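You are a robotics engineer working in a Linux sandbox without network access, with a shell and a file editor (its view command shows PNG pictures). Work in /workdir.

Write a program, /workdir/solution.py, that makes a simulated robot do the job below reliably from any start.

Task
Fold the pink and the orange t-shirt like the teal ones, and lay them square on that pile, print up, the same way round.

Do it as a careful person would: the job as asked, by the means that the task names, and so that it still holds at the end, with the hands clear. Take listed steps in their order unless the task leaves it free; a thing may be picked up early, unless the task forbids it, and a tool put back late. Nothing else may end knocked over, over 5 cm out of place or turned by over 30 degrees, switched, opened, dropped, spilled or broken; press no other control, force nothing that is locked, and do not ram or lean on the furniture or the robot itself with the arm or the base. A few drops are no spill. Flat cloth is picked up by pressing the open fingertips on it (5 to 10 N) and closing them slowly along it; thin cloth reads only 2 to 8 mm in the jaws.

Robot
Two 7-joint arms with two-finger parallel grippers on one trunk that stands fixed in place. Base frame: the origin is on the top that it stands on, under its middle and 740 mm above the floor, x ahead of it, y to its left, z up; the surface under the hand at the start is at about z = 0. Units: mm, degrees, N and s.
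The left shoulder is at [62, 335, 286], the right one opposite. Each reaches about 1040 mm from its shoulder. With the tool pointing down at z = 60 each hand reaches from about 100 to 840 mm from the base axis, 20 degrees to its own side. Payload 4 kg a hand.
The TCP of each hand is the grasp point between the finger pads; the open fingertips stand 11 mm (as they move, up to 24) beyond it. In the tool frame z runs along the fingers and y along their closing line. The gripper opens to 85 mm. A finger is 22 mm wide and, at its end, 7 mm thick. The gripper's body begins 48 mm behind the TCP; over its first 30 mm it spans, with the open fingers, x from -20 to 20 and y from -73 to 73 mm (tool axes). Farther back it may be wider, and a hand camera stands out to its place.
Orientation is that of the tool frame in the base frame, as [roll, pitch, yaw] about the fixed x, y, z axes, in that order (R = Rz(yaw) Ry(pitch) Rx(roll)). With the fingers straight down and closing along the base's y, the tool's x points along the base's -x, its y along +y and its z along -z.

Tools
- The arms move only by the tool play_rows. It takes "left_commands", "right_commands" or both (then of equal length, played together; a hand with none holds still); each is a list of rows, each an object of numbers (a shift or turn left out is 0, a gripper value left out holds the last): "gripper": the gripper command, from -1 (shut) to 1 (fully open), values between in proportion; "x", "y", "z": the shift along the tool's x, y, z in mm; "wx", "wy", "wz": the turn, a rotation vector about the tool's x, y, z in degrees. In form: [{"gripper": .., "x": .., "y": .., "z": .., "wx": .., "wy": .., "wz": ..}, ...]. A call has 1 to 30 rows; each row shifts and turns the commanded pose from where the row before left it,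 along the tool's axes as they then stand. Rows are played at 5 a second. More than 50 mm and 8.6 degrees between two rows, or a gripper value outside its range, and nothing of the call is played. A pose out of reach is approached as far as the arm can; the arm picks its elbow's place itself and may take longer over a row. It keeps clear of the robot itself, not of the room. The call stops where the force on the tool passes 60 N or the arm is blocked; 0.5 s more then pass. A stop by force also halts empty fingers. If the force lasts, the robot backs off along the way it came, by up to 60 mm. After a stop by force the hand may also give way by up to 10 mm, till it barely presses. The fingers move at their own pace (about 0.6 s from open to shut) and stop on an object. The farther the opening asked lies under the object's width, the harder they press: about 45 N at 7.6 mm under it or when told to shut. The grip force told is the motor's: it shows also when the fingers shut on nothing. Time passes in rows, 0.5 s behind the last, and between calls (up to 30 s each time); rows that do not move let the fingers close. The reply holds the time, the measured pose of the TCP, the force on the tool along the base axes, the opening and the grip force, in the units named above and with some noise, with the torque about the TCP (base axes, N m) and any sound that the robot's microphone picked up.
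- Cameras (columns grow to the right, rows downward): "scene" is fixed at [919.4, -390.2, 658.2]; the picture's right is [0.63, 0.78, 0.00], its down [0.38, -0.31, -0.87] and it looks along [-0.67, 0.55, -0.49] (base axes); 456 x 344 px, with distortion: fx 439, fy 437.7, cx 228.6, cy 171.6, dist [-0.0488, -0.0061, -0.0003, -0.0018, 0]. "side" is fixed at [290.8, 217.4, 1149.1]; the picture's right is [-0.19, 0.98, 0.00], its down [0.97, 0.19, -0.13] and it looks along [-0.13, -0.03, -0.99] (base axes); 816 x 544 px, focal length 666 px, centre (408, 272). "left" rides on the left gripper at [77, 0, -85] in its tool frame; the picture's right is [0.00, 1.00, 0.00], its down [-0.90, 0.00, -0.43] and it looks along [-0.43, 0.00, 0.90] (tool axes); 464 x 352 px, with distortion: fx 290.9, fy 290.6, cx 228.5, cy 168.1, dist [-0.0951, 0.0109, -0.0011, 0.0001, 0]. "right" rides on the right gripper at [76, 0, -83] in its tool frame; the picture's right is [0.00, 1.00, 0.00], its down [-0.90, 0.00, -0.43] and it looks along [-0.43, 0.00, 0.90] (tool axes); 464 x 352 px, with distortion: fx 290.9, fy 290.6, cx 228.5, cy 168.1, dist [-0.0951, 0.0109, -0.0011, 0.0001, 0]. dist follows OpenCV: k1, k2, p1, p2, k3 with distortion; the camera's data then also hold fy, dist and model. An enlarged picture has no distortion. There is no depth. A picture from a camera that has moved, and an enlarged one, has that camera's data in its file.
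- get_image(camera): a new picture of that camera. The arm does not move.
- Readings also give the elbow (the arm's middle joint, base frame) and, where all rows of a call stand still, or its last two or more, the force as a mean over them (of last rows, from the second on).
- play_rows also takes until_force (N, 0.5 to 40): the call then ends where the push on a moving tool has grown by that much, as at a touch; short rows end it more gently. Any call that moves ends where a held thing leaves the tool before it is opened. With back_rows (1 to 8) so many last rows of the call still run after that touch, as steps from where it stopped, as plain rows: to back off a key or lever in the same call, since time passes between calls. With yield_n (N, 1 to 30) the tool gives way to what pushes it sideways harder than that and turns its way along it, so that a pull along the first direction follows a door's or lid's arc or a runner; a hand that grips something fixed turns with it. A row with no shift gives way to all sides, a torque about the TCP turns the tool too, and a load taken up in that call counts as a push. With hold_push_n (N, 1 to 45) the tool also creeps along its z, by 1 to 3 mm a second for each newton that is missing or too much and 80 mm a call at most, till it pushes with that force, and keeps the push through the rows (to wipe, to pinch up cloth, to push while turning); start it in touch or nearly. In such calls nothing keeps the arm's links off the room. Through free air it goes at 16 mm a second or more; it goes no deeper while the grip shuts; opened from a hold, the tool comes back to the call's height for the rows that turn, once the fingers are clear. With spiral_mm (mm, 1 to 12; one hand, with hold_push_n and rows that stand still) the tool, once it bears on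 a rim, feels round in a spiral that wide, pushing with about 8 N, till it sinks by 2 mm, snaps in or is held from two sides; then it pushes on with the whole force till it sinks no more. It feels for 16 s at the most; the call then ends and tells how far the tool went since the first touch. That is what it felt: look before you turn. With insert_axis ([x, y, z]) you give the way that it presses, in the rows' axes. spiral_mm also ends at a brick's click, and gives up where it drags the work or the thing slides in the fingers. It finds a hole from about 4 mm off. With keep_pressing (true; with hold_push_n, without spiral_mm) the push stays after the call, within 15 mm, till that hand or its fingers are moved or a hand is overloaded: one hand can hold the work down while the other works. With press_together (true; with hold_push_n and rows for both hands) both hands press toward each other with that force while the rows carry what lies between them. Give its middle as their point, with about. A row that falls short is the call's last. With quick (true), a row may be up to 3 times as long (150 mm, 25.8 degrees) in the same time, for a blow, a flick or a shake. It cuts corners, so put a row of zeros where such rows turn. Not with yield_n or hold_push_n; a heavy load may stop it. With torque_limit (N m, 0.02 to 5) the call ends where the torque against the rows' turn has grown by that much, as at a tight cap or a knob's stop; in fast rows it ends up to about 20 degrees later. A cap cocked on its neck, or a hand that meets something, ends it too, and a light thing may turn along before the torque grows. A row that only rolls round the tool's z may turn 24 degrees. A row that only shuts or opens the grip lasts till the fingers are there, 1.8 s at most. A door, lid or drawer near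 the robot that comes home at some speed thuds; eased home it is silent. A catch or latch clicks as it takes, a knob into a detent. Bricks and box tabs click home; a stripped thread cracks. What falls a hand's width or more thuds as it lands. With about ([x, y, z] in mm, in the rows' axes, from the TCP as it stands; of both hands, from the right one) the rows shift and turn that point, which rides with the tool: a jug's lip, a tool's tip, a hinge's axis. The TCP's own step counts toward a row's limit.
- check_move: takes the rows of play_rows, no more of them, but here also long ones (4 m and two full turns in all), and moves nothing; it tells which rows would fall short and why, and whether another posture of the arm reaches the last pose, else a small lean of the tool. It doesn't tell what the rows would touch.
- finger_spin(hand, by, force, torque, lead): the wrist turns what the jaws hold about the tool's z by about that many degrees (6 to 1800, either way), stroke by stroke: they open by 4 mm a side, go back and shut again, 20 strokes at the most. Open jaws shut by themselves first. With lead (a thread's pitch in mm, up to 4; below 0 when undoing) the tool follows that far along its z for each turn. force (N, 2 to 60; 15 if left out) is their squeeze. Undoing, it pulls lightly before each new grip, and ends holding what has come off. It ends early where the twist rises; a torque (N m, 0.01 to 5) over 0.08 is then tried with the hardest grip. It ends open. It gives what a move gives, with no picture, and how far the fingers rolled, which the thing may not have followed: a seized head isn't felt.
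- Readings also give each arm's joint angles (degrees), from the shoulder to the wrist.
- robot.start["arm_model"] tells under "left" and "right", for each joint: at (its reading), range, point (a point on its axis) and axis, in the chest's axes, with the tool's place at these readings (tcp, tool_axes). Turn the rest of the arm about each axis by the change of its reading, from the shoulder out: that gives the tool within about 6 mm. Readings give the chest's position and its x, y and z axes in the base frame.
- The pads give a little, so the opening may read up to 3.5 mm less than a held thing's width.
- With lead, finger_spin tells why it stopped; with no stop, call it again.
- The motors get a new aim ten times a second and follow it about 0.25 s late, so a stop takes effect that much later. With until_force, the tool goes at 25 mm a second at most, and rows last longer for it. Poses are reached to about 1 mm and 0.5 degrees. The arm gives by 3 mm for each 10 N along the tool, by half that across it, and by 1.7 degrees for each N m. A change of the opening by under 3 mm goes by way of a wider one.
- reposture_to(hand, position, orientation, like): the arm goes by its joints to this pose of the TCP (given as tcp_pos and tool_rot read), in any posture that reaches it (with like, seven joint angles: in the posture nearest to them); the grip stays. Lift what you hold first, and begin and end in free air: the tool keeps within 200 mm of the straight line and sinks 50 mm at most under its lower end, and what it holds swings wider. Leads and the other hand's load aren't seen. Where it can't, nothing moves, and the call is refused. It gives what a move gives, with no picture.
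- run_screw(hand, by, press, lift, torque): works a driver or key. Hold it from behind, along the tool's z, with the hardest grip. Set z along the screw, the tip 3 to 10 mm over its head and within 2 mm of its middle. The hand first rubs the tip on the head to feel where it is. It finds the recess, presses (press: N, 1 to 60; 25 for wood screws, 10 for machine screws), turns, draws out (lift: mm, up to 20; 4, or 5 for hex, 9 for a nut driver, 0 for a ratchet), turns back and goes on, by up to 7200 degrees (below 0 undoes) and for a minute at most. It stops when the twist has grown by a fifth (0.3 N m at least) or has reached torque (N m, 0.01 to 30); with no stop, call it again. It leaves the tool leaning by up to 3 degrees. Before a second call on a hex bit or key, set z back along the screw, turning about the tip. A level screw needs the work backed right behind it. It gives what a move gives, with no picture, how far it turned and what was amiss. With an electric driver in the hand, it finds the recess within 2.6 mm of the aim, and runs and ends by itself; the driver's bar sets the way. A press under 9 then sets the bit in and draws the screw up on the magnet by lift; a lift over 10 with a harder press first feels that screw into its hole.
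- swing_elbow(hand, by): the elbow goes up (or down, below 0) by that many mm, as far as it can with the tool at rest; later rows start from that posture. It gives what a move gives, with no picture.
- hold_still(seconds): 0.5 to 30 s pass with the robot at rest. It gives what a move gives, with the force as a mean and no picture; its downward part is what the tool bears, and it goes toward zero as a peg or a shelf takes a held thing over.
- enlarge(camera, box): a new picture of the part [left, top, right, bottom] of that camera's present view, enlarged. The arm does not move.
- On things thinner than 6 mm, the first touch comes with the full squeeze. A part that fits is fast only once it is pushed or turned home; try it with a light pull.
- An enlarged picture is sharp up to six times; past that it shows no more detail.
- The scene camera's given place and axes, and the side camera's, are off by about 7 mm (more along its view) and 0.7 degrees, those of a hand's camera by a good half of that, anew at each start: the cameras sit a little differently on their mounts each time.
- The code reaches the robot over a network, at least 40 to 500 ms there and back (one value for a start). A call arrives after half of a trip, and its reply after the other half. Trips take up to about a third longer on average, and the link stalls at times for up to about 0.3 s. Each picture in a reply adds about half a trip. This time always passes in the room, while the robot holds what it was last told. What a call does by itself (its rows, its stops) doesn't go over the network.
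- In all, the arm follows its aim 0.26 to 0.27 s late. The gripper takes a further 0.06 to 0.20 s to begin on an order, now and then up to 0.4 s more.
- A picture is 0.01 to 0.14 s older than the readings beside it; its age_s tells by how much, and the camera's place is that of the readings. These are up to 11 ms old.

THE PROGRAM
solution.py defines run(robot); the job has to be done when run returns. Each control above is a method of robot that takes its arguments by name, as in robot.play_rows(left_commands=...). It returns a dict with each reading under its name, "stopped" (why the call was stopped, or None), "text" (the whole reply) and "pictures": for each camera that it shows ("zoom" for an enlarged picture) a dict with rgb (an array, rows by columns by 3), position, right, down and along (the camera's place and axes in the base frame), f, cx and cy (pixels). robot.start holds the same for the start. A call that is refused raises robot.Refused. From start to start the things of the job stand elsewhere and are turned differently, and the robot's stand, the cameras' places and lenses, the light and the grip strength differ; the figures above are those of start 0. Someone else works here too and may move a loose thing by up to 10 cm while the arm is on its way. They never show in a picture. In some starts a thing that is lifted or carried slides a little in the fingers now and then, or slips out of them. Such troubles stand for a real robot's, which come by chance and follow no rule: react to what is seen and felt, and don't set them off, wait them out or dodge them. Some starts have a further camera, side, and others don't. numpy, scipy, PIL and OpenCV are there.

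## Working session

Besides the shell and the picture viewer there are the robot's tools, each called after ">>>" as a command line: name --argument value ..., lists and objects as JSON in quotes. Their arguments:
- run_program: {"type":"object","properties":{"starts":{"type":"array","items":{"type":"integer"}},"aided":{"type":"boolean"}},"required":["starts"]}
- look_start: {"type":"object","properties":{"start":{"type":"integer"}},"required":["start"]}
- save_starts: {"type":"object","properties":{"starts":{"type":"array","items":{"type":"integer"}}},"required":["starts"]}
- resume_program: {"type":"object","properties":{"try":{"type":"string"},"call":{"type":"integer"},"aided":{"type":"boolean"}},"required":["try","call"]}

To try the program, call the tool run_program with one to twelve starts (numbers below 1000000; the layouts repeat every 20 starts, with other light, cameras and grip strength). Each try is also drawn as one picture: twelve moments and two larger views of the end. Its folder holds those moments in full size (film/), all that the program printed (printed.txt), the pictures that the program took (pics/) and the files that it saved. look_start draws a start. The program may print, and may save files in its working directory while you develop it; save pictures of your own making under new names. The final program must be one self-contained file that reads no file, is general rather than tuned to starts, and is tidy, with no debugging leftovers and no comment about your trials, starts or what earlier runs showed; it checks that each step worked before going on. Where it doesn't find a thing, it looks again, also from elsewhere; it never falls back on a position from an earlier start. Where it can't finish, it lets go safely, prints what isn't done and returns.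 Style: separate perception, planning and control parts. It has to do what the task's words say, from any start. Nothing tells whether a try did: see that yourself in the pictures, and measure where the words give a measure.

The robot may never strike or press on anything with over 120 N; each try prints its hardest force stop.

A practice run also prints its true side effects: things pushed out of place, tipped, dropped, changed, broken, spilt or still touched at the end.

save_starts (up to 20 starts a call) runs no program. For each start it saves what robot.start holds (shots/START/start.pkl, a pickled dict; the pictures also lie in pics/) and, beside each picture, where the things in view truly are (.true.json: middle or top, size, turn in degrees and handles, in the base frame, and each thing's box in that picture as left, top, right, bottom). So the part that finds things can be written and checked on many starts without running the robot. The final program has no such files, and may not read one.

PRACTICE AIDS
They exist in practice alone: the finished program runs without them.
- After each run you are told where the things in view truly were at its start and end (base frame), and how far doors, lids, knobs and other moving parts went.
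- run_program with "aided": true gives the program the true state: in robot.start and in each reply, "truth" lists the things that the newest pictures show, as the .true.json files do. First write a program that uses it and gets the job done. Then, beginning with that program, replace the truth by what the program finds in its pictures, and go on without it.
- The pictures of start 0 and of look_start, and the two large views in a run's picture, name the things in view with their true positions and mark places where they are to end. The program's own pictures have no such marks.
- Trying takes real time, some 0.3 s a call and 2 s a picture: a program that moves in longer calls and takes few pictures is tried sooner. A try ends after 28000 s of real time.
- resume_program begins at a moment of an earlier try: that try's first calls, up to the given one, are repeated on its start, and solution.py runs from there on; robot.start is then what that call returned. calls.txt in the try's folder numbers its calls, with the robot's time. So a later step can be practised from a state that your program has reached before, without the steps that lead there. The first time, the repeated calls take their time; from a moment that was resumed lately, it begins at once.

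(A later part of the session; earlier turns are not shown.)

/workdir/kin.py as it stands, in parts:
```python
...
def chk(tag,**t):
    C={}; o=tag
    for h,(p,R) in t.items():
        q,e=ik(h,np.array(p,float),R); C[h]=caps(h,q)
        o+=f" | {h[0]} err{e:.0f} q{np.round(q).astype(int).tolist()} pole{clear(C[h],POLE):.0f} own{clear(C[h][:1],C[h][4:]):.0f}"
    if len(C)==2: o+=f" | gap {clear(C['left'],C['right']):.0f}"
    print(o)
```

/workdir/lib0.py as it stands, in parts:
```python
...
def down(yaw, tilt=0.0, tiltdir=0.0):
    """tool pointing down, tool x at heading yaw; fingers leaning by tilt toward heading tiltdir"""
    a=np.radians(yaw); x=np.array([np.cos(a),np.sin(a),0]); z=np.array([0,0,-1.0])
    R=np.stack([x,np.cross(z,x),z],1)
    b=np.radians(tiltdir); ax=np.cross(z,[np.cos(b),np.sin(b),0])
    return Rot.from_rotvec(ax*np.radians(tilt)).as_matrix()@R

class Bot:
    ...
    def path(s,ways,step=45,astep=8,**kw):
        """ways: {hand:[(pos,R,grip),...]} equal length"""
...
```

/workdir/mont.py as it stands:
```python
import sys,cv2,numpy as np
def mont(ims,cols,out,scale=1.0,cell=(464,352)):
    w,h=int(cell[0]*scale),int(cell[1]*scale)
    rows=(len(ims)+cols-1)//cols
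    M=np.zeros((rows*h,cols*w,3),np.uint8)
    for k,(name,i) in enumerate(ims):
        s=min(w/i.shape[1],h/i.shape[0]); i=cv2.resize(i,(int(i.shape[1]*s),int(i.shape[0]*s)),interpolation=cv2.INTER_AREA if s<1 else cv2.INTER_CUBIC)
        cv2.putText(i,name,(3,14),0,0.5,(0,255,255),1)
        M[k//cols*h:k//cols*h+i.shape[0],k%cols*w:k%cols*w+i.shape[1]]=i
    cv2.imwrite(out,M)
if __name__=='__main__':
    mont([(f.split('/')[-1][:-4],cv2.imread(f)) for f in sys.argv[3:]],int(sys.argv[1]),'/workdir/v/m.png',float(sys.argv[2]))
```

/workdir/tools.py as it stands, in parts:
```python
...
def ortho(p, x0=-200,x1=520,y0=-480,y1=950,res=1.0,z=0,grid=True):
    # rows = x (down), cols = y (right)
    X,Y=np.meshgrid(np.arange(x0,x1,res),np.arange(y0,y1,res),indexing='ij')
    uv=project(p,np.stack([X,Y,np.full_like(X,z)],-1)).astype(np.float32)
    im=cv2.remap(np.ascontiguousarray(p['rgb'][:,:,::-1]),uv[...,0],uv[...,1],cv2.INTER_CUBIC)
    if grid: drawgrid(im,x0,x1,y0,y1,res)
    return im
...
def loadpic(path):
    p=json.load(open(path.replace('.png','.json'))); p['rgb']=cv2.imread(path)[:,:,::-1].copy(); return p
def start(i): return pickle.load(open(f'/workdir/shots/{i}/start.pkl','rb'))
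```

>>> run_program --starts '[1,2,3]'

```text
start 1: the program ran to its end; ended at 52 s after 16 calls; force stops 0; side effects: none; picture: runs/005_start1/film.png
truly, at the start (base frame, mm): pink t-shirt middle [267.0, -198.0, 9.0]; orange t-shirt middle [259.0, 602.0, 9.0]
truly, at the end (base frame, mm): pink t-shirt middle [257.0, -13.0, 4.0]; orange t-shirt middle [259.0, 602.0, 9.0]; folded teal t-shirt middle [9.0, 545.0, 31.0], turned 91.0 degrees
begin 16:50:03
[setup] t=16.8 real=14
    left [380.4, 260.1, 329.7] [180.0, 0.3, -0.1] F [0.5, 0.1, 0.2] w 84.9 0.2 q [1.2, 3.4, -11.6, 98.9, 0.7, 78.0, -12.8]
    right [380.3, -219.6, 330.0] [-180.0, 0.0, 0.1] F [-0.2, -0.2, -0.2] w 85.1 0.1 q [13.8, 4.5, -5.4, 97.6, 0.4, 78.0, -19.2]
[look] t=18.8 real=16
    left [380.4, 260.1, 329.8] [180.0, 0.2, -0.2] F [0.4, 0.4, 0.6] w 84.9 0.0 q [1.2, 3.4, -11.6, 98.9, 0.7, 78.0, -12.8]
    right [200.6, -200.5, 478.6] [179.8, -20.0, 0.1] F [-0.9, -0.3, -0.7] w 85.1 0.0 q [15.9, -27.8, -21.6, 94.6, 2.0, 95.4, -36.1]
[ 394. -100.] [ 399. -331.]
[pressed] t=26.6 real=35 | l [394.0, -100.8, 23.3] F[-0.1, 1.7, 7.5] w45.9 | r [397.7, -331.3, 24.0] F[-0.1, -0.9, 3.2] w45.7
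[pinched] t=35.3 real=124 | l [392.9, -101.9, 26.0] F[-1.0, 0.1, 7.0] w2.8 | r [397.0, -331.2, 25.9] F[-1.1, 0.2, 8.6] w5.9
[hang] t=39.9 real=168
    left [400.9, 150.0, 444.3] [179.9, 0.1, 79.9] F [-0.1, -0.1, -0.4] w 2.8 29.0 q [33.8, 10.2, 8.1, 70.0, -1.5, 99.8, -106.0]
    right [401.4, -146.5, 446.2] [-179.9, 0.1, -79.9] F [-0.4, 0.3, -0.1] w 4.0 28.5 q [18.8, 11.2, -12.3, 68.7, 2.4, 100.3, -110.4]
[laid] t=45.8 real=226
    left [90.4, 147.6, 34.3] [-155.4, -4.1, 69.3] F [0.3, -0.6, 0.0] w 2.8 28.5 q [55.2, 36.2, -5.8, 136.8, -18.3, 30.1, -113.0]
    right [89.2, -148.7, 34.0] [155.2, -4.2, -69.3] F [0.1, -0.7, 0.2] w 4.0 28.5 q [44.1, 38.4, -20.8, 136.5, -1.6, 28.4, -131.7]
[look] t=51.6 real=254
    left [298.6, 347.1, 302.1] [-179.7, 0.2, -0.2] F [0.4, 0.5, 0.6] w 40.1 0.1 q [64.7, -18.3, 51.3, 116.3, 14.9, 76.2, -18.4]
    right [218.7, -1.4, 479.2] [-179.7, -19.8, -0.1] F [0.3, -0.5, 0.0] w 40.1 0.0 q [43.1, 5.7, -42.5, 73.8, 23.8, 99.2, -81.0]
end 16:54:18

start 2: the program ran to its end; ended at 68 s after 24 calls; force stops 0; side effects: none; picture: runs/005_start2/film.png
truly, at the start (base frame, mm): pink t-shirt middle [249.0, -172.0, 9.0]; orange t-shirt middle [259.0, 602.0, 9.0]
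truly, at the end (base frame, mm): pink t-shirt middle [351.0, 24.0, 9.0]; orange t-shirt middle [259.0, 602.0, 9.0]; folded teal t-shirt middle [9.0, 545.0, 31.0], turned 91.0 degrees
begin 16:50:03
[setup] t=16.6 real=12
    left [379.6, 260.4, 330.0] [179.9, 0.0, -0.1] F [-1.0, 0.4, 0.6] w 85.5 0.0 q [6.2, 2.9, -6.1, 99.4, 0.2, 77.8, -12.3]
    right [379.7, -220.5, 330.1] [-180.0, 0.1, 0.1] F [1.2, -0.1, -0.2] w 85.2 0.1 q [14.3, 4.4, -4.7, 97.7, 0.4, 78.0, -19.0]
[look] t=18.8 real=15
    left [379.7, 260.3, 329.8] [179.9, 0.1, 0.0] F [-0.4, 0.2, 0.0] w 85.5 0.1 q [6.2, 2.9, -6.1, 99.3, 0.2, 77.8, -12.3]
    right [199.9, -200.3, 480.7] [-179.9, -20.3, -0.1] F [-0.1, 0.1, 0.3] w 85.2 0.0 q [18.6, -27.5, -20.9, 94.3, 3.0, 95.6, -38.1]
[110. -51.]
[pressed] t=27.5 real=36 | l [120.4, -76.3, 23.1] F[0.9, 0.7, 7.0] w46.0 | r [300.3, -329.5, 397.5] F[-1.3, 0.9, 0.1] w85.2
[pinched] t=30.4 real=61 | l [120.1, -76.7, 25.9] F[0.6, 0.0, 5.6] w3.2 | r [300.2, -329.5, 397.5] F[0.0, 0.3, 0.2] w85.2
[dragged] t=33.3 real=87 | l [200.0, 171.0, 42.8] F[0.1, 0.2, -0.1] w2.9 | r [300.2, -329.5, 397.5] F[-0.4, -0.2, -0.6] w85.2
[  59. -155.]
[pressed] t=44.5 real=193 | l [200.1, 170.0, 42.7] F[-0.3, -0.2, -0.3] w2.9 | r [55.4, -153.0, 26.0] F[0.7, -0.6, 6.0] w45.6
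[pinched] t=49.0 real=238 | l [200.1, 170.0, 42.7] F[-0.4, -0.1, 0.4] w2.9 | r [55.8, -152.2, 27.9] F[0.3, 0.5, 6.9] w3.1
[hang] t=53.2 real=278
    left [201.1, 136.7, 452.1] [-179.8, 0.2, 69.6] F [-0.5, -0.5, -0.9] w 2.9 26.0 q [56.6, -9.5, 2.6, 88.3, 0.2, 101.2, -123.6]
    right [200.6, -136.9, 448.4] [-179.9, -0.1, -70.0] F [-0.8, 0.4, -0.7] w 3.1 25.8 q [90.1, -12.0, 26.5, 89.9, 5.6, 100.9, -133.0]
[laid] t=59.6 real=337
    left [489.3, 134.2, 28.5] [-179.8, 0.2, 69.6] F [0.0, -0.4, 0.8] w 2.9 25.7 q [31.1, 43.3, 10.6, 101.1, -12.5, 36.9, -82.9]
    right [489.8, -131.9, 28.9] [-179.9, -0.1, -70.0] F [0.0, -0.1, 0.3] w 3.1 25.6 q [44.4, 46.1, 30.8, 101.7, -33.5, 41.6, -65.6]
[look] t=67.7 real=370
    left [300.6, 348.5, 301.5] [179.8, -0.1, 0.3] F [1.3, -0.3, 0.5] w 40.0 0.0 q [11.2, -8.9, 13.5, 115.5, 2.0, 73.1, 1.3]
    right [223.0, -1.6, 477.9] [179.9, -19.8, -0.1] F [-0.8, 0.6, -0.5] w 40.2 0.0 q [83.3, 3.5, 3.9, 74.9, 19.4, 97.6, -76.2]
end 16:56:14

start 3: the program ran to its end; ended at 46 s after 12 calls; force stops 0; side effects: none; picture: runs/005_start3/film.png
truly, at the start (base frame, mm): pink t-shirt middle [263.0, -210.0, 9.0]; orange t-shirt middle [260.0, 602.0, 9.0]
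truly, at the end (base frame, mm): pink t-shirt middle [263.0, -210.0, 9.0]; orange t-shirt middle [301.0, 215.0, 5.0]
begin 16:50:03
[setup] t=17.6 real=15
    left [380.3, 260.2, 329.8] [-179.9, 0.0, 0.1] F [0.5, 0.4, 0.8] w 85.2 0.0 q [-7.1, 3.6, -20.4, 98.8, 1.4, 77.8, -13.7]
    right [380.4, -220.0, 329.9] [179.8, 0.1, 0.1] F [0.4, -0.6, -0.1] w 85.1 0.0 q [17.8, 4.4, -1.2, 97.7, 0.2, 78.0, -18.9]
[272. 468.]
[pressed] t=29.0 real=46 | l [272.9, 468.0, 26.5] F[0.4, 0.1, 6.8] w45.6 | r [380.4, -220.0, 329.8] F[0.2, 0.2, 0.2] w85.1
[pinched] t=37.6 real=151 | l [272.8, 469.4, 29.2] F[0.7, 1.8, 6.5] w5.3 | r [380.4, -220.0, 329.9] F[-0.2, 0.2, 0.2] w85.1
[dragged] t=41.0 real=187
    left [318.4, 59.3, 43.5] [-179.9, 0.2, -0.1] F [0.4, -0.3, -0.1] w 3.5 36.2 q [63.9, 35.5, 24.8, 120.2, -29.0, 30.3, -17.5]
    right [380.5, -219.9, 329.8] [179.8, 0.1, 0.1] F [-0.6, -0.8, 0.4] w 85.1 0.0 q [17.8, 4.4, -1.2, 97.7, 0.2, 78.0, -18.9]
end 16:53:36
```

```bash
cd /workdir; for d in runs/00[5-7]*; do echo $d; grep -E '^(begin|end)' $d/printed.txt; done; ls runs/00[5-7]*/pics | grep -v json | tr '\n' ' '
```

```text
runs/005_start1
begin 16:50:03
end 16:54:18
runs/005_start2
begin 16:50:03
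end 16:56:14
runs/005_start3
begin 16:50:03
end 16:53:36
runs/005_start1/pics: 000_left.png 000_right.png 000_scene.png 000_side.png 006_right.png 015_scene.png 018_scene.png 022_right.png  runs/005_start2/pics: 000_left.png 000_right.png 000_scene.png 000_side.png 006_right.png 016_right.png 026_scene.png 029_scene.png 033_right.png  runs/005_start3/pics: 000_left.png 000_right.png 000_scene.png 000_side.png 006_left.png 017_left.png 
```

```bash
cd /workdir; r=runs/005_start; python3 mont.py 4 0.95 ${r}1/a.png ${r}1/pics/015_scene.png ${r}1/pics/018_scene.png ${r}1/c.png ${r}2/b.png ${r}2/pics/026_scene.png ${r}2/pics/029_scene.png ${r}2/c.png ${r}3/a.png ${r}3/c.png ${r}1/pics/006_right.png ${r}1/pics/022_right.png
```

```text
(no output)
```

View /workdir/v/m.png

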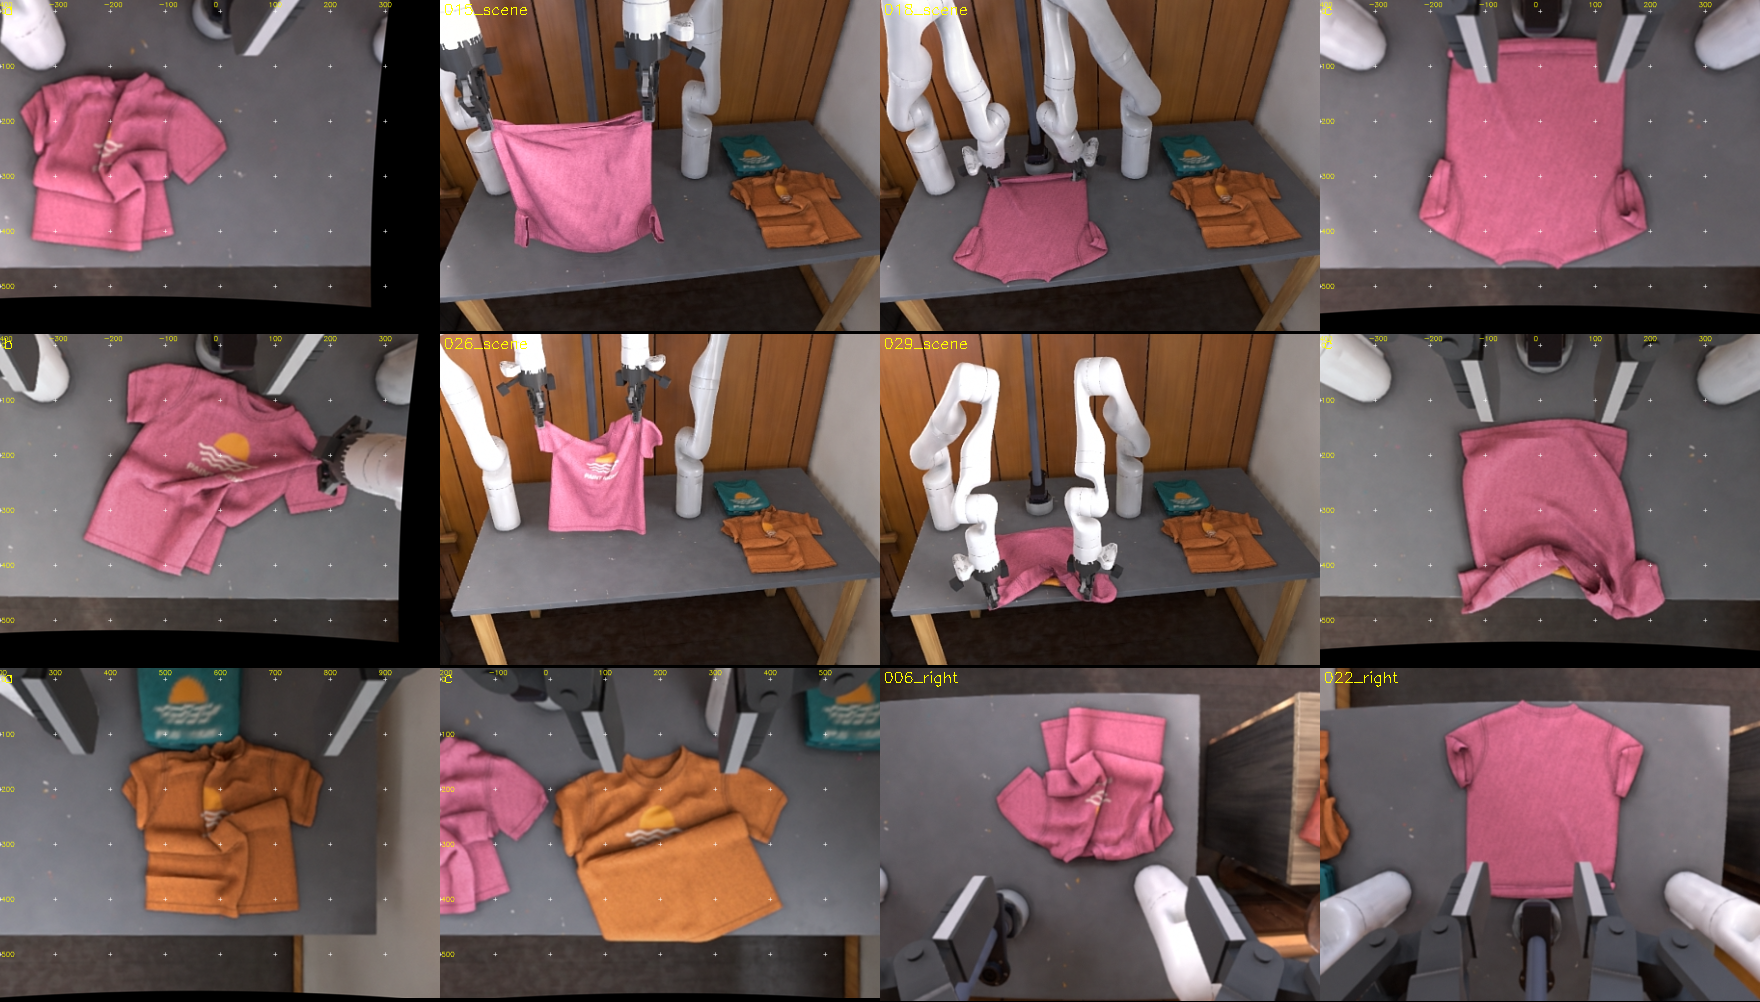

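```bash
cd /workdir; python3 -c "
from kin import *
chk('orange hem',left=([410,735,22],down(90)),right=([410,455,20],down(80,36,80)))
chk('orange hem',left=([410,735,22],down(90)),right=([410,455,20],down(70,34,70)))
chk('orange lift',left=([400,600,200],down(90)),right=([400,320,200],down(80,30,80)))
chk('orange lift',left=([400,480,350],down(90)),right=([400,200,350],down(85,20,85)))
chk('hang',left=([400,150,450],down(90)),right=([400,-150,450],down(90)))
chk('pinkhem',left=([330,-10,25],down(100)),right=([430,-240,25],down(110)))
chk('lay',left=([95,150,35],down(75,25,150)),right=([95,-150,35],down(105,25,-150)))
chk('side a0',left=([385,195,25],down(0)),right=([115,150,25],down(0,10,180)))
chk('side a1',left=([385,-30,35],down(0,30,90)),right=([115,15,35],down(0,30,110)))
chk('side a1',left=([385,-30,35],down(0,20,90)),right=([115,15,35],down(0,22,120)))
chk('collar',left=([460,70,25],down(90)),right=([460,-70,25],down(-90)))
chk('collar',left=([460,70,25],down(90,10,-90)),right=([460,-70,25],down(-90,10,90)))
chk('collar',left=([340,70,220],down(90,5,-90)),right=([340,-70,220],down(-90,5,90)))
chk('collar',left=([150,70,45],down(90)),right=([150,-70,45],down(-90)))
chk('collar',left=([180,70,45],down(90,20,0)),right=([180,-70,45],down(-90,20,0)))
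chk('collar',left=([220,70,45],down(90,30,0)),right=([220,-70,45],down(-90,30,0)))
chk('pick',left=([350,0,25],down(90,20,180)))
chk('carry',left=([380,330,340],down(90,20,180)))
chk('carry',left=([150,580,340],down(90,20,180)))
chk('carry',left=([-120,550,300],down(90,20,180)))
chk('carry',left=([-120,500,300],down(90,20,180)))
chk('carry',left=([0,500,180],down(90,35,180)))
"
python3 -c "
from tools import *
for i in range(20):
    s=start(i); o=[]
    for h in('left','right'):
        p=s['pictures'][h]; y=int(s[h+'_tcp_pos'][1]); y=y if h=='left' else y+130
        im=ortho(p,400,520,y-40,y+40,grid=False).astype(float).mean((1,2)); ok=im>0
        d=np.diff(im)*(ok[1:]&ok[:-1]); o.append(400+int(np.argmin(d)))
    print(i,o,end='; ')
im=ortho(loadpic('runs/005_start1/pics/022_right.png'),0,520,-260,260,res=0.7,z=4); cv2.imwrite('v/m.png',im)
"
```

```text
orange hem | l err0 q[-48, 49, 2, 87, -2, 43, -39] pole252 own435 | r err0 q[63, 73, 3, 43, -25, 31, 34] pole139 own594 | gap 197
orange hem | l err0 q[-48, 49, 2, 87, -2, 43, -39] pole252 own435 | r err0 q[66, 73, 3, 42, -10, 31, 11] pole127 own597 | gap 174
orange lift | l err0 q[-37, 23, 3, 98, -1, 59, -50] pole252 own327 | r err0 q[59, 45, 2, 67, -19, 42, 34] pole157 own525 | gap 185
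orange lift | l err0 q[-19, 8, 6, 90, -1, 82, -65] pole252 own285 | r err0 q[53, 32, 3, 58, -13, 73, 36] pole178 own530 | gap 166
hang | l err0 q[32, 10, 6, 69, -1, 101, -117] pole252 own348 | r err0 q[32, 10, 6, 69, -1, 101, 63] pole242 own348 | gap 153
pinkhem | l err0 q[53, 41, 2, 109, -2, 31, -149] pole199 own293 | r err0 q[15, 37, 2, 119, -3, 24, 99] pole252 own262 | gap 104
lay | l err0 q[60, 36, 2, 137, -24, 32, -110] pole103 own77 | r err0 q[60, 36, 2, 137, -24, 32, 70] pole46 own118 | gap 73
side a0 | l err0 q[24, 35, 2, 124, -3, 20, -19] pole252 own262 | r err0 q[78, 46, 2, 97, -17, 41, -64] pole66 own366 | gap 76
side a1 | l err0 q[59, 60, 2, 69, 14, 78, -64] pole174 own411 | r err5 q[30, 48, -45, 145, -21, -24, -37] pole39 own150 | gap 12
side a1 | l err0 q[56, 53, 2, 79, 11, 64, -61] pole185 own400 | r err0 q[66, 34, 2, 140, -109, 20, 43] pole37 own182 | gap 65
collar | l err0 q[34, 44, 2, 100, -2, 36, -121] pole252 own365 | r err0 q[34, 44, 2, 100, -2, 36, -121] pole236 own365 | gap 44
collar | l err0 q[28, 42, 2, 106, -21, 29, -99] pole252 own359 | r err0 q[28, 42, 2, 106, -21, 29, -99] pole247 own359 | gap 89
collar | l err0 q[43, 13, 4, 109, -6, 55, -126] pole241 own255 | r err0 q[43, 13, 4, 109, -6, 55, -126] pole218 own255 | gap 71
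collar | l err0 q[72, 28, 2, 138, -4, 15, -156] pole63 own129 | r err0 q[72, 28, 2, 138, -4, 15, -156] pole63 own129 | gap 44
collar | l err0 q[113, 34, 36, 142, 2, 6, -175] pole38 own128 | r err0 q[113, 34, 36, 142, 2, 6, -175] pole11 own128 | gap 44
collar | l err0 q[121, 43, 46, 143, 0, 1, -175] pole21 own140 | r err0 q[121, 43, 46, 143, 0, 1, -175] pole-8 own140 | gap 44
pick | l err0 q[41, 49, 2, 92, -17, 56, -118] pole242 own332
carry | l err0 q[3, 16, 4, 85, -1, 99, -89] pole252 own259
carry | l err0 q[-22, 1, 31, 103, 15, 88, -39] pole252 own202
carry | l err0 q[-114, -8, -4, 119, 20, 64, 11] pole232 own185
carry | l err0 q[-116, -15, -2, 124, 20, 64, 17] pole199 own143
carry | l err0 q[-49, 6, 8, 143, 34, 57, -59] pole252 own77
0 [466, 468]; 1 [475, 470]; 2 [466, 473]; 3 [472, 470]; 4 [468, 467]; 5 [471, 466]; 6 [469, 473]; 7 [473, 466]; 8 [468, 466]; 9 [466, 463]; 10 [468, 463]; 11 [469, 462]; 12 [468, 469]; 13 [471, 469]; 14 [467, 468]; 15 [472, 461]; 16 [472, 466]; 17 [476, 468]; 18 [468, 467]; 19 [472, 468]; 
```

View /workdir/v/m.png

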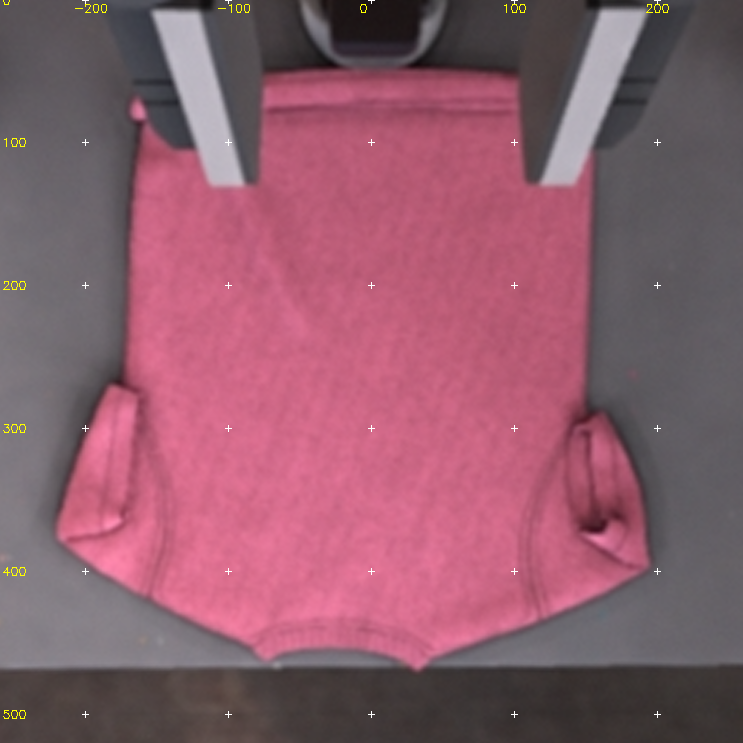

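```bash
cd /workdir; cat > main.py <<'EOF'
import cv2
import numpy as np
from scipy.spatial.transform import Rotation

HANDS = ("left", "right")
SIDE = {"left": 1, "right": -1}
SHOULDER = {"left": np.array([60.0, 330.0, 286.0]), "right": np.array([60.0, -330.0, 286.0])}
UP = np.array([0.0, 0.0, 1.0])
TIP = 24.0
P = dict(side="pair", hem_bite=22, hem_w=36, side_bite=26, side_w=42, scoop=10, anchored=True, lay_x=80,
         pick_bite=35, pick_w=55, loop=4, roll=25, push=7)


def note(*words):
    pass


# ------------------------------------------------------------------ geometry
def unit(deg):
    return np.array([np.cos(np.radians(deg)), np.sin(np.radians(deg))])


def heading(v):
    return float(np.degrees(np.arctan2(v[1], v[0])))


def wrap(deg):
    return (deg + 180.0) % 360.0 - 180.0


def at(xy, z):
    return np.array([xy[0], xy[1], z], float)


def tool(yaw, lean=0.0, toward=0.0):
    """Fingers down, camera on the side `yaw`, then leant so that the fingers point to `toward`."""
    x = at(unit(yaw), 0)
    upright = np.stack([x, np.cross(-UP, x), -UP], 1)
    return leant(upright, lean, toward)


def leant(rot, lean, toward):
    axis = np.cross(-UP, at(unit(toward), 0))
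    return Rotation.from_rotvec(axis * np.radians(lean)).as_matrix() @ rot


def blend(a, b, t):
    return a @ Rotation.from_rotvec(t * Rotation.from_matrix(a.T @ b).as_rotvec()).as_matrix()


def finger_reach(width):
    """How far the fingertips stand beyond the TCP at this opening."""
    return TIP - 57.0 + np.sqrt(57.0 ** 2 - (width / 2 - 5.5) ** 2)


class Pose:
    def __init__(self, pos, rot, width=None):
        self.pos, self.rot, self.width = np.asarray(pos, float), rot, width

    @staticmethod
    def by_tip(tip, rot, width=None):
        return Pose(np.asarray(tip, float) - TIP * rot[:, 2], rot, width)

    @property
    def tip(self):
        return self.pos + TIP * self.rot[:, 2]

    def moved(self, shift, width=None):
        return Pose(self.pos + shift, self.rot, width)


class Frame:
    """Plane axes on the table: u along `angle`, v to its left."""

    def __init__(self, origin, angle):
        self.origin, self.angle = np.asarray(origin, float), angle
        self.u, self.v = unit(angle), unit(angle + 90)

    def point(self, u, v):
        return self.origin + u * self.u + v * self.v

    def local(self, points):
        return (np.asarray(points) - self.origin) @ np.stack([self.u, self.v], 1)


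# ---------------------------------------------------------------- perception
def project(pic, points):
    d = points - np.asarray(pic["position"])
    depth = d @ np.asarray(pic["along"])
    x, y = d @ np.asarray(pic["right"]) / depth, d @ np.asarray(pic["down"]) / depth
    r2 = x * x + y * y
    k1, k2, p1, p2, k3 = pic.get("dist", np.zeros(5))
    k = 1 + r2 * (k1 + r2 * (k2 + r2 * k3))
    col = pic["cx"] + pic["f"] * (x * k + 2 * p1 * x * y + p2 * (r2 + 2 * x * x))
    row = pic["cy"] + pic.get("fy", pic["f"]) * (y * k + p1 * (r2 + 2 * y * y) + 2 * p2 * x * y)
    hidden = (depth <= 0) | (r2 > 2.0)
    return np.where(hidden, -1e4, col).astype(np.float32), np.where(hidden, -1e4, row).astype(np.float32)


class TopView:
    """A picture redrawn on a level plane, one pixel to the millimetre."""
    CORNER = np.array([-220.0, -480.0])
    SHAPE = (740, 1380)
    HUES = {"pink": (300, 358), "orange": (5, 36), "teal": (150, 205)}

    def __init__(self, pic, z):
        grid = np.dstack([*np.indices(self.SHAPE), np.full(self.SHAPE, z)]) + at(self.CORNER, 0)
        col, row = project(pic, grid)
        self.rgb = cv2.remap(pic["rgb"], col, row, cv2.INTER_LINEAR)
        smooth = cv2.GaussianBlur(self.rgb.astype(np.float32), (0, 0), 1.2)
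        self.hue, self.sat, self.val = cv2.split(cv2.cvtColor(smooth, cv2.COLOR_RGB2HSV))

    def cloth(self, colour):
        low, high = self.HUES[colour]
        mask = (self.hue > low) & (self.hue < high) & (self.sat > (0.45 if colour == "orange" else 0.27)) & (self.val > 45)
        mask = cv2.morphologyEx(mask.astype(np.uint8), cv2.MORPH_OPEN, np.ones((5, 5), np.uint8))
        contours = cv2.findContours(mask, cv2.RETR_EXTERNAL, cv2.CHAIN_APPROX_NONE)[0]
        if not contours:
            return None
        return max(contours, key=cv2.contourArea)[:, 0, ::-1] + self.CORNER


def right_angles(outline, arm=35):
    """Outward corners of about 90 degrees: (point, heading of the outward bisector, misfit)."""
    n = len(outline)
    spin = np.sign(cv2.contourArea(outline.astype(np.float32), True))
    a = np.roll(outline, arm, 0) - outline
    b = np.roll(outline, -arm, 0) - outline
    angle = np.degrees(np.arctan2(spin * (b[:, 0] * a[:, 1] - b[:, 1] * a[:, 0]), (a * b).sum(1))) % 360
    found = []
    for i in np.argsort(angle):
        if angle[i] > 120:
            break
        if all(min((i - j) % n, (j - i) % n) > arm for j, *_ in found):
            out = -(a[i] / np.linalg.norm(a[i]) + b[i] / np.linalg.norm(b[i]))
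            found.append((i, outline[i], heading(out), abs(angle[i] - 92)))
    return [f[1:] for f in found]


def find_hem(outline):
    """The two hem corners, as {side: (point, heading out of the hem)}; side 1 is to the left of that heading."""
    corners, best = right_angles(outline), None
    for p, out_p, misfit_p in corners:
        for q, out_q, misfit_q in corners:
            span = np.linalg.norm(p - q)
            if not 200 < span < 360:
                continue
            frame = Frame((p + q) / 2, heading(p - q) - 90)
            depth = frame.local(outline)[:, 0]
            skew = abs(wrap(out_p - 45 - frame.angle)) + abs(wrap(out_q + 45 - frame.angle))
            cost = skew + 0.5 * (misfit_p + misfit_q) + depth.max() + 0.3 * abs(span - 320)
            if depth.max() < 60 and depth.min() < -200 and skew < 70 and (best is None or cost < best[0]):
                best = cost, {1: (p, out_p - 45), -1: (q, out_q + 45)}
    return best and best[1]


class Shape:
    """An outline in axes along its two straight sides: u from the end near the robot, v from the middle line."""

    def __init__(self, outline, first=50, last=190):
        self.frame = Frame([0, 0], 0)
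        self.outline = outline
        for _ in range(3):
            self.points = self.frame.local(outline)
            near = np.percentile(self.points[:, 0], 8)
            us = np.arange(near + first, near + last, 5.0)
            middles = [(self.side(u, 1) + self.side(u, -1)) / 2 for u in us]
            slope, offset = np.polyfit(us, middles, 1)
            self.frame = Frame(self.frame.point(near, offset + slope * near), self.frame.angle + np.degrees(np.arctan(slope)))
        self.points = self.frame.local(outline)
        self.length = self.points[:, 0].max()

    def side(self, u, sign, band=4):
        return sign * (sign * self.points[abs(self.points[:, 0] - u) <= band, 1]).max()

    def end(self, v, sign, band=4):
        return sign * (sign * self.points[abs(self.points[:, 1] - v) <= band, 0]).max()


class Box:
    """The rectangle of a folded shirt; u runs from the collar to the fold."""

    def __init__(self, outline, about):
        (_, _, angle) = cv2.minAreaRect(outline.astype(np.float32))
        angle = about + (angle - about + 45) % 90 - 45
        frame = Frame([0, 0], angle)
        local = frame.local(outline)
        low, high = local.min(0), local.max(0)
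        self.length, self.width = high - low
        self.frame = Frame(frame.point(*(low + high) / 2), angle)
        self.points = self.frame.local(outline)


# ------------------------------------------------------------------ planning
class Pinch:
    """A pinch over a cloth's edge: one fingertip `bite` inside it, the other outside."""

    def __init__(self, edge, outward, rot, bite, width, thick=2.0):
        self.rot, self.width, self.thick = rot, width, thick
        self.out = unit(outward)
        self.spot = np.asarray(edge) - bite * self.out
        self.across = rot[:, 1] * np.sign(rot[:2, 1] @ self.out)

    def pose(self, width, height):
        """The inner fingertip on its spot, the lowest point of both `height` above the table."""
        reach = finger_reach(width) * self.rot[:, 2]
        inner = reach - self.across * width / 2
        tips = [reach + s * self.across * (width / 2 + t) + e * 11 * self.rot[:, 0]
                for s in (-1, 1) for t in (0, 7) for e in (-1, 1)]
        low_inner = min(p[2] for p in tips[:4])
        low_outer = min(p[2] for p in tips[4:])
        z = max(self.thick - low_inner, -low_outer) + height
        return Pose(at(self.spot - inner[:2], z), self.rot, width)


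def arc(start, end, rise, steps):
    """Poses that carry the fingertips over a half ellipse."""
    poses = []
    for a in np.linspace(0, np.pi, steps + 1)[1:]:
        t = (1 - np.cos(a)) / 2
        tip = start.tip + t * (end.tip - start.tip) + UP * rise * np.sin(a)
        poses.append(Pose.by_tip(tip, blend(start.rot, end.rot, a / np.pi)))
    return poses


def view_pose(xy, z=560.0, yaw=0.0):
    """The hand camera above `xy`, looking nearly straight down."""
    rot = tool(yaw, 20, yaw)
    return Pose(at(xy, z) - rot @ np.array([77.0, 0.0, -85.0]), rot, 85)


def elbow_up(hand, pose):
    """Joint angles near those of the plain elbow-up posture for this pose."""
    way = heading(pose.pos - 310 * pose.rot[:, 2] - SHOULDER[hand])
    s = -SIDE[hand]
    return [s * way, 20, 0, 90, 0, 70, s * wrap(heading(pose.rot[:, 0]) - way)]


# ------------------------------------------------------------------- control
class Arms:
    def __init__(self, robot):
        self.robot, self.state = robot, dict(robot.start)

    def call(self, name, **args):
        reply = getattr(self.robot, name)(**args)
        self.state.update(reply)
        if reply.get("stopped"):
            note("stopped", reply["stopped"])
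        return reply

    def pose(self, hand):
        rot = Rotation.from_euler("xyz", self.state[hand + "_tool_rot"], degrees=True).as_matrix()
        return Pose(self.state[hand + "_tcp_pos"], rot)

    def width(self, hand):
        return self.state[hand + "_grip_width"]

    def rows(self, hand, poses):
        rows, last = [], self.pose(hand)
        for pose in poses:
            shift = last.rot.T @ (pose.pos - last.pos)
            turn = Rotation.from_matrix(last.rot.T @ pose.rot).as_rotvec(degrees=True)
            row = dict(zip(("x", "y", "z", "wx", "wy", "wz"), map(float, (*shift, *turn))))
            if pose.width is not None:
                row["gripper"] = float(np.clip(pose.width / 42.5 - 1, -1, 1))
            rows.append(row)
            last = pose
        return rows

    def move(self, paths, step=45.0, **options):
        """Take the hands through their lists of poses together, `step` mm a row at most."""
        last = {h: self.pose(h) for h in paths}
        fine = {h: [] for h in paths}
        for poses in zip(*paths.values()):
            goal = dict(zip(paths, poses))
            count = 1
            for h in paths:
                turn = np.degrees(Rotation.from_matrix(last[h].rot.T @ goal[h].rot).magnitude())
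                count = max(count, np.linalg.norm(goal[h].pos - last[h].pos) / step, turn / 8.0)
            count = int(np.ceil(count))
            for h in paths:
                fine[h] += [Pose(last[h].pos + t * (goal[h].pos - last[h].pos), blend(last[h].rot, goal[h].rot, t), goal[h].width)
                            for t in np.arange(1, count + 1) / count]
            last = goal
        total = len(next(iter(fine.values())))
        for i in range(0, total, 30):
            reply = self.call("play_rows", **{h + "_commands": self.rows(h, fine[h][i:i + 30]) for h in paths}, **options)
            if reply["stopped"]:
                break
        for h in paths:
            miss = np.linalg.norm(self.pose(h).pos - last[h].pos)
            if miss > 8:
                note("MISS", h, round(miss), last[h].pos.round(), self.state[h + "_joint angles"])

    def reposture(self, hand, pose):
        angles = Rotation.from_matrix(pose.rot).as_euler("xyz", degrees=True)
        self.call("reposture_to", hand=hand, position=pose.pos.tolist(), orientation=angles.tolist(), like=elbow_up(hand, pose))

    def look(self, hand, pose, z):
        self.move({hand: [pose]})
        return TopView(self.robot.get_image(camera=hand)["pictures"][hand], z)

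    def pinch(self, grips, hover=70.0):
        self.move({h: [g.pose(g.width, hover), g.pose(g.width, 25)] for h, g in grips.items()})
        self.move({h: [g.pose(g.width, 8), g.pose(g.width, 3)] for h, g in grips.items()}, step=10)
        self.call("play_rows", **{h + "_commands": [{"z": 0.0}] * 2 for h in grips}, hold_push_n=P["push"])
        note("pressed")
        paths = {}
        for h, g in grips.items():
            slack = self.pose(h).pos - g.pose(g.width, 0).pos
            note("slack", h, slack.round(1))
            if not P["anchored"]:
                paths[h] = [Pose(at(self.pose(h).pos, g.pose(w, slack[2] - 1).pos[2]) + [0.1 * (i % 2), 0, 0], g.rot, w) for i, w in enumerate(np.linspace(g.width, 0, 9)[1:])]
                continue
            paths[h] = [g.pose(w, -1).moved(slack, w) for w in np.linspace(g.width, 0, 9)[1:]]
        self.move(paths)
        note("pinched")

    def release(self, hands, width=26.0, back=45.0):
        paths = {}
        for h in hands:
            pose = self.pose(h)
            out = pose.moved(-back * pose.rot[:, 2], width)
            paths[h] = [pose.moved(0.2 * UP, width), pose.moved(0.4 * UP, width), pose.moved(0.6 * UP, width), out, out.moved(50 * UP)]
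        self.move(paths, step=20)
        note("released")


# ------------------------------------------------------------------- the job
def rest(hand):
    return Pose([370, 330 * SIDE[hand], 330], tool(0), 85)


def survey(arms, colour, xy=(270, 0), z=5, hand="right"):
    other = "left" if hand == "right" else "right"
    arms.move({hand: [Pose([330, 150 * SIDE[hand], 330], tool(0), 85)], other: [rest(other)]})
    view = arms.look(hand, view_pose(xy), z)
    note("view", view, colour)
    return view.cloth(colour)


def lay_face_down(arms, hem):
    grips = {}
    for h in HANDS:
        corner, out = hem[SIDE[h]]
        far = np.linalg.norm(corner - SHOULDER[h][:2])
        lean = np.clip((far - 660) / 6, 0, 38)
        yaw = np.clip(out + 90, 70, 100) if lean == 0 else 78
        grips[h] = Pinch(corner - 14 * SIDE[h] * unit(out + 90), yaw - 90, tool(yaw, lean, yaw), P["hem_bite"], P["hem_w"])
    arms.move({h: [g.pose(g.width, 180)] for h, g in grips.items()})
    arms.pinch(grips)
    start = {h: arms.pose(h) for h in HANDS}
    middle = np.mean([p.tip for p in start.values()], 0)
    paths = {}
    for h in HANDS:
        s = SIDE[h]
        paths[h] = [start[h].moved(90 * UP),
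                    Pose.by_tip([380, 0.72 * middle[1] + s * 140, 300], blend(start[h].rot, tool(90), 0.4)),
                    Pose.by_tip([400, 0.4 * middle[1] + s * 148, 430], blend(start[h].rot, tool(90), 0.7)),
                    Pose.by_tip([420, s * 148, 430], tool(90))]
    arms.move(paths, step=38)
    note("hang", "scene")
    arms.move({h: [Pose.by_tip([530, s * 148, 356], tool(90)), Pose.by_tip([500, s * 148, 176], tool(90)),
                   Pose.by_tip([250, s * 148, 40], tool(90 - 8 * s, 10, 180)),
                   Pose.by_tip([P["lay_x"], s * 148, 12], tool(90 - 15 * s, 25, s * 150))] for h, s in SIDE.items()}, step=38)
    note("laid")
    arms.release(HANDS)
    arms.move({h: [Pose([260, 200 * SIDE[h], 220], tool(60))] for h in HANDS})


def side_grip(shape, u, sign, lean=0.0, thick=2.0):
    f = shape.frame
    edge = shape.side(u, sign)
    return Pinch(f.point(u, edge), f.angle + 90 * sign, tool(f.angle, lean, f.angle + 180), P["side_bite"], P["side_w"], thick)


def side_arc(arms, hand, shape, grip, sign, half, height, roll):
    f = shape.frame
    u, v = f.local(grip.spot)
    flap = sign * v - half - P["loop"]
    end = Pose.by_tip(at(f.point(u, v - 2 * sign * flap), height), leant(grip.rot, roll, f.angle + 90 * sign))
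    return arc(arms.pose(hand), end, 0.75 * flap + 5, 9)


def fold_sides(arms, shape, half):
    low_u, high_u = 55, shape.length - 110
    if P["side"] == "pair":
        for k, (own, other) in enumerate((("left", "right"), ("right", "left"))):
            s = SIDE[own]
            grips = {own: side_grip(shape, high_u, s, thick=5), other: side_grip(shape, low_u, s, lean=10)}
            arms.move({own: [Pose([400, s * 220, 200], tool(0))], other: [Pose([200, -s * 60, 200], tool(0))]})
            arms.pinch(grips)
            arms.move({own: side_arc(arms, own, shape, grips[own], s, half, 14 + 10 * k, P["roll"]),
                       other: side_arc(arms, other, shape, grips[other], s, half, 12, P["roll"])})
            note("folded", "scene")
            arms.release(HANDS)
            arms.move({own: [Pose([400, s * 200, 200], tool(0))], other: [Pose([220, -s * 80, 200], tool(0))]})
            if k == 0:
                arms.move({h: [Pose([320, SIDE[h] * 170, 200], tool(0))] for h in HANDS})
    else:
        for u, lean, thick in ((high_u, 0, 5), (low_u, 25, 2)):
            grips = {h: side_grip(shape, u, SIDE[h], lean, thick) for h in HANDS}
            arms.move({h: [Pose([320, SIDE[h] * 190, 200], tool(0))] for h in HANDS})
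            arms.pinch(grips)
            for k, h in enumerate(HANDS):
                arms.move({h: side_arc(arms, h, shape, grips[h], SIDE[h], half, 14 + 10 * k * (lean == 0), 10)})
                note("folded", "scene")
                arms.release([h])
                arms.move({h: [Pose([320, SIDE[h] * 220, 200], tool(0))]})


def fold_in_half(arms, strip):
    f = strip.frame
    grips = {}
    for h, s in SIDE.items():
        v = strip.side(strip.length - 70, s) - s * 20
        rot = tool(f.angle + 90 * s, 6, f.angle + 180)
        grips[h] = Pinch(f.point(strip.end(v, 1), v), f.angle, leant(rot, 6, f.angle - 90 * s), 28, 42, 5)
    arms.move({h: [Pose([400, SIDE[h] * 170, 200], tool(60 * SIDE[h]))] for h in HANDS})
    arms.pinch(grips)
    pull = 90
    paths = {}
    for h, s in SIDE.items():
        u, v = f.local(grips[h].spot)
        start = Pose.by_tip(at(f.point(u + pull, v), 35), grips[h].rot)
        end_u = pull + (strip.length - u) - 8
        end = Pose.by_tip(at(f.point(end_u, v), 22), tool(f.angle + 78 * s, 5, f.angle))
        paths[h] = [start] + arc(start, end, 0.8 * (u + pull - end_u) / 2, 16)
    arms.move(paths, step=30)
    note("halved", "scene")
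    arms.release(HANDS)
    arms.move({h: [Pose([300, SIDE[h] * 180, 220], tool(40 * SIDE[h]))] for h in HANDS})


def put_on_pile(arms, pack, pile, height):
    f, g = pack.frame, pile.frame
    edge = pack.points[abs(pack.points[:, 1]) < 12, 0].max()
    grip = Pinch(f.point(edge, 0), f.angle, tool(f.angle + 90, P["scoop"], f.angle + 180), P["pick_bite"], P["pick_w"], 10)
    arms.move({"right": [rest("right")], "left": [Pose([380, 150, 250], tool(60))]})
    arms.pinch({"left": grip}, hover=90)
    hang = pack.length - P["pick_bite"]
    top = height + hang + 50
    start = arms.pose("left").tip
    rot = tool(g.angle + 90, 20, g.angle + 180)
    back = -pile.length / 2
    arms.move({"left": [Pose.by_tip(start + [-20, 0, 60], grip.rot), Pose.by_tip(start + [-70, 0, 170], grip.rot), Pose.by_tip(at(start + [-70, 0, 0], top), grip.rot)]}, step=28)
    note("lifted", "scene")
    arms.move({"left": [Pose.by_tip([330, 330, top], rot), Pose.by_tip(at(g.point(200, 30), top), rot),
                        Pose.by_tip(at(g.point(back + 60, 30), top), rot), Pose.by_tip(at(g.point(back - 25, 0), top), rot)]}, step=35)
    note("over", "scene")
    end_u = -back - P["pick_bite"] + 5
    arms.move({"left": [Pose.by_tip(at(g.point(back - 25, 0), height + hang - 10), rot),
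                        Pose.by_tip(at(g.point(back + 40, 0), height + hang - 35), rot),
                        Pose.by_tip(at(g.point(end_u, 0), height + 18), tool(g.angle + 90, 45, g.angle + 180))]}, step=20)
    note("placed", "scene")
    arms.release(["left"], 32)


def run(robot):
    arms = Arms(robot)
    for h in HANDS:
        arms.reposture(h, rest(h))
    view = arms.look("left", view_pose((110, 560), 480), 42)
    note("view", view, "teal")
    pile = Box(view.cloth("teal"), 0)
    note("pile", pile.frame.origin, pile.frame.angle, pile.length, pile.width)
    height = 42
    for colour in P.get("colours", ("pink", "orange")):
        if colour == "pink":
            outline = survey(arms, colour, (270, -180))
        else:
            outline = survey(arms, colour, (300, 580), hand="left")
        hem = find_hem(outline)
        note("hem", hem)
        lay_face_down(arms, hem)
        shape = Shape(survey(arms, colour))
        note("flat", shape.frame.origin, shape.frame.angle, shape.length, shape.side(120, 1), shape.side(120, -1))
        fold_sides(arms, shape, pile.width / 2)
        strip = Shape(survey(arms, colour, z=10), 40, 330)
        note("strip", strip.frame.origin, strip.frame.angle, strip.length, [(round(strip.side(u, 1)), round(strip.side(u, -1))) for u in (40, 140, 240, 340)])
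        fold_in_half(arms, strip)
        pack = Box(survey(arms, colour, z=18), 0)
        note("pack", pack.frame.origin, pack.frame.angle, pack.length, pack.width)
        put_on_pile(arms, pack, pile, height)
        height += 25
        arms.move({"left": [Pose([250, 560, 330], tool(30), 85)]})
        view = arms.look("left", view_pose((80, 560), 480), height)
        note("view", view, colour)
        box = Box(view.cloth(colour), 0)
        note("result", box.frame.origin, box.frame.angle, box.length, box.width)
EOF
cat > devtail.py <<'EOF'

# ======== development wrapper
import time as _time, pickle as _pickle, sys as _sys
_sys.path.insert(0,'/workdir')
from tools import drawgrid as _grid
_D=dict(n=0,arms=None,t0=_time.time())
_init=Arms.__init__
def _i(self,robot):
    _init(self,robot); _D['arms']=self
Arms.__init__=_i
np.set_printoptions(precision=1,suppress=True)
def note(*w):
    a=_D['arms']; s=a.state
    if w[0]=='view':
        v=w[1]; im=v.rgb[:,:,::-1].copy(); c=v.cloth(w[2]); _D['n']+=1
        _grid(im,-220,520,-480,900,1.0)
        if c is not None:
            for p in (c-v.CORNER).astype(int)[::4]: im[p[0],p[1]]=(0,255,0)
            m=((c.min(0)+c.max(0))/2-v.CORNER).astype(int); r=int(max(c.max(0)-c.min(0))/2+50)
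            im=cv2.copyMakeBorder(im,400,400,400,400,0)[m[0]+400-r:m[0]+400+r,m[1]+400-r:m[1]+400+r]
        cv2.imwrite(f"v{_D['n']:02d}_{w[2]}.png",im); return
    if len(w)>1 and isinstance(w[1],str) and w[1]=='scene' and P.get('pics',True):
        _D['n']+=1; cv2.imwrite(f"s{_D['n']:02d}_{w[0]}.png",a.robot.get_image(camera='scene')['pictures']['scene']['rgb'][:,:,::-1])
    if len(w)==1 or (isinstance(w[1],str) and w[1]=='scene'):
        print(f"{s['time_s']:.0f}s/{_time.time()-_D['t0']:.0f} {w[0]}",*[f"|{h[0]} z{s[h+'_tcp_pos'][2]:.0f} F{np.round(s[h+'_force']).astype(int).tolist()} w{s[h+'_grip_width']}" for h in HANDS])
    else: print('  ',*[round(float(x),1) if isinstance(x,(float,np.floating)) else x for x in w])
_run=run
def run(robot):
    import os, re
    k=int(re.search(r'start(\d+)',os.getcwd()).group(1))
    P.update(VAR.get(k,{})); print('VAR',k,VAR.get(k))
    import io, contextlib
    with open('log.txt','w',buffering=1) as f, contextlib.redirect_stdout(f):
        print('VAR',k,VAR.get(k)); (ENTRY if 'ENTRY' in globals() else _run)(robot)
EOF
cat > var.py <<'EOF'
VAR={
1:dict(colours=['pink']),
2:dict(colours=['pink'],side='sym',scoop=25),
3:dict(colours=['pink'],anchored=False),
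4:dict(colours=['orange']),
6:dict(colours=['orange'],side='sym',anchored=False),
7:dict(colours=['pink'],hem_bite=14,hem_w=26,side_bite=18,side_w=32,scoop=18),
8:dict(colours=['pink'],side='sym',hem_bite=14,hem_w=26,side_bite=18,side_w=32,anchored=False,scoop=18),
11:dict(colours=['orange'],push=5,pick_bite=28,pick_w=45),
}
EOF
cat main.py devtail.py var.py > solution.py
python3 - <<'EOF'
import main as m, numpy as np
from tools import *
for f,c in(('runs/005_start1/pics/006_right.png','pink'),('runs/005_start2/pics/006_right.png','pink'),('runs/005_start3/pics/006_left.png','orange')):
    v=m.TopView(loadpic(f),5); o=v.cloth(c); print(m.find_hem(o))
v=m.TopView(loadpic('runs/005_start3/pics/006_left.png'),42); b=m.Box(v.cloth('teal'),0); print(b.frame.origin,b.frame.angle,b.length,b.width)
v=m.TopView(loadpic('runs/005_start1/pics/022_right.png'),5); s=m.Shape(v.cloth('pink'),90,190); print(s.frame.origin,s.frame.angle,s.length,s.side(120,1),s.side(120,-1))
EOF
```

```text
{1: (array([405., -85.]), 12.03774912753942), -1: (array([ 412., -344.]), -10.470287439583984)}
{1: (array([350., -26.]), 25.1485240522984), -1: (array([ 422., -269.]), 8.104512463903987)}
{1: (array([416., 743.]), 6.499033237292586), -1: (array([416., 465.]), -4.883339697886349)}
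[ 27.23200839 543.61924454] 0.6365935802459717 221.61965353408652 175.7780387259761
[47.65024997 -3.62544183] -2.0717426236968626 420.9303920866777 162.19851264477424 -162.27656909639785
```

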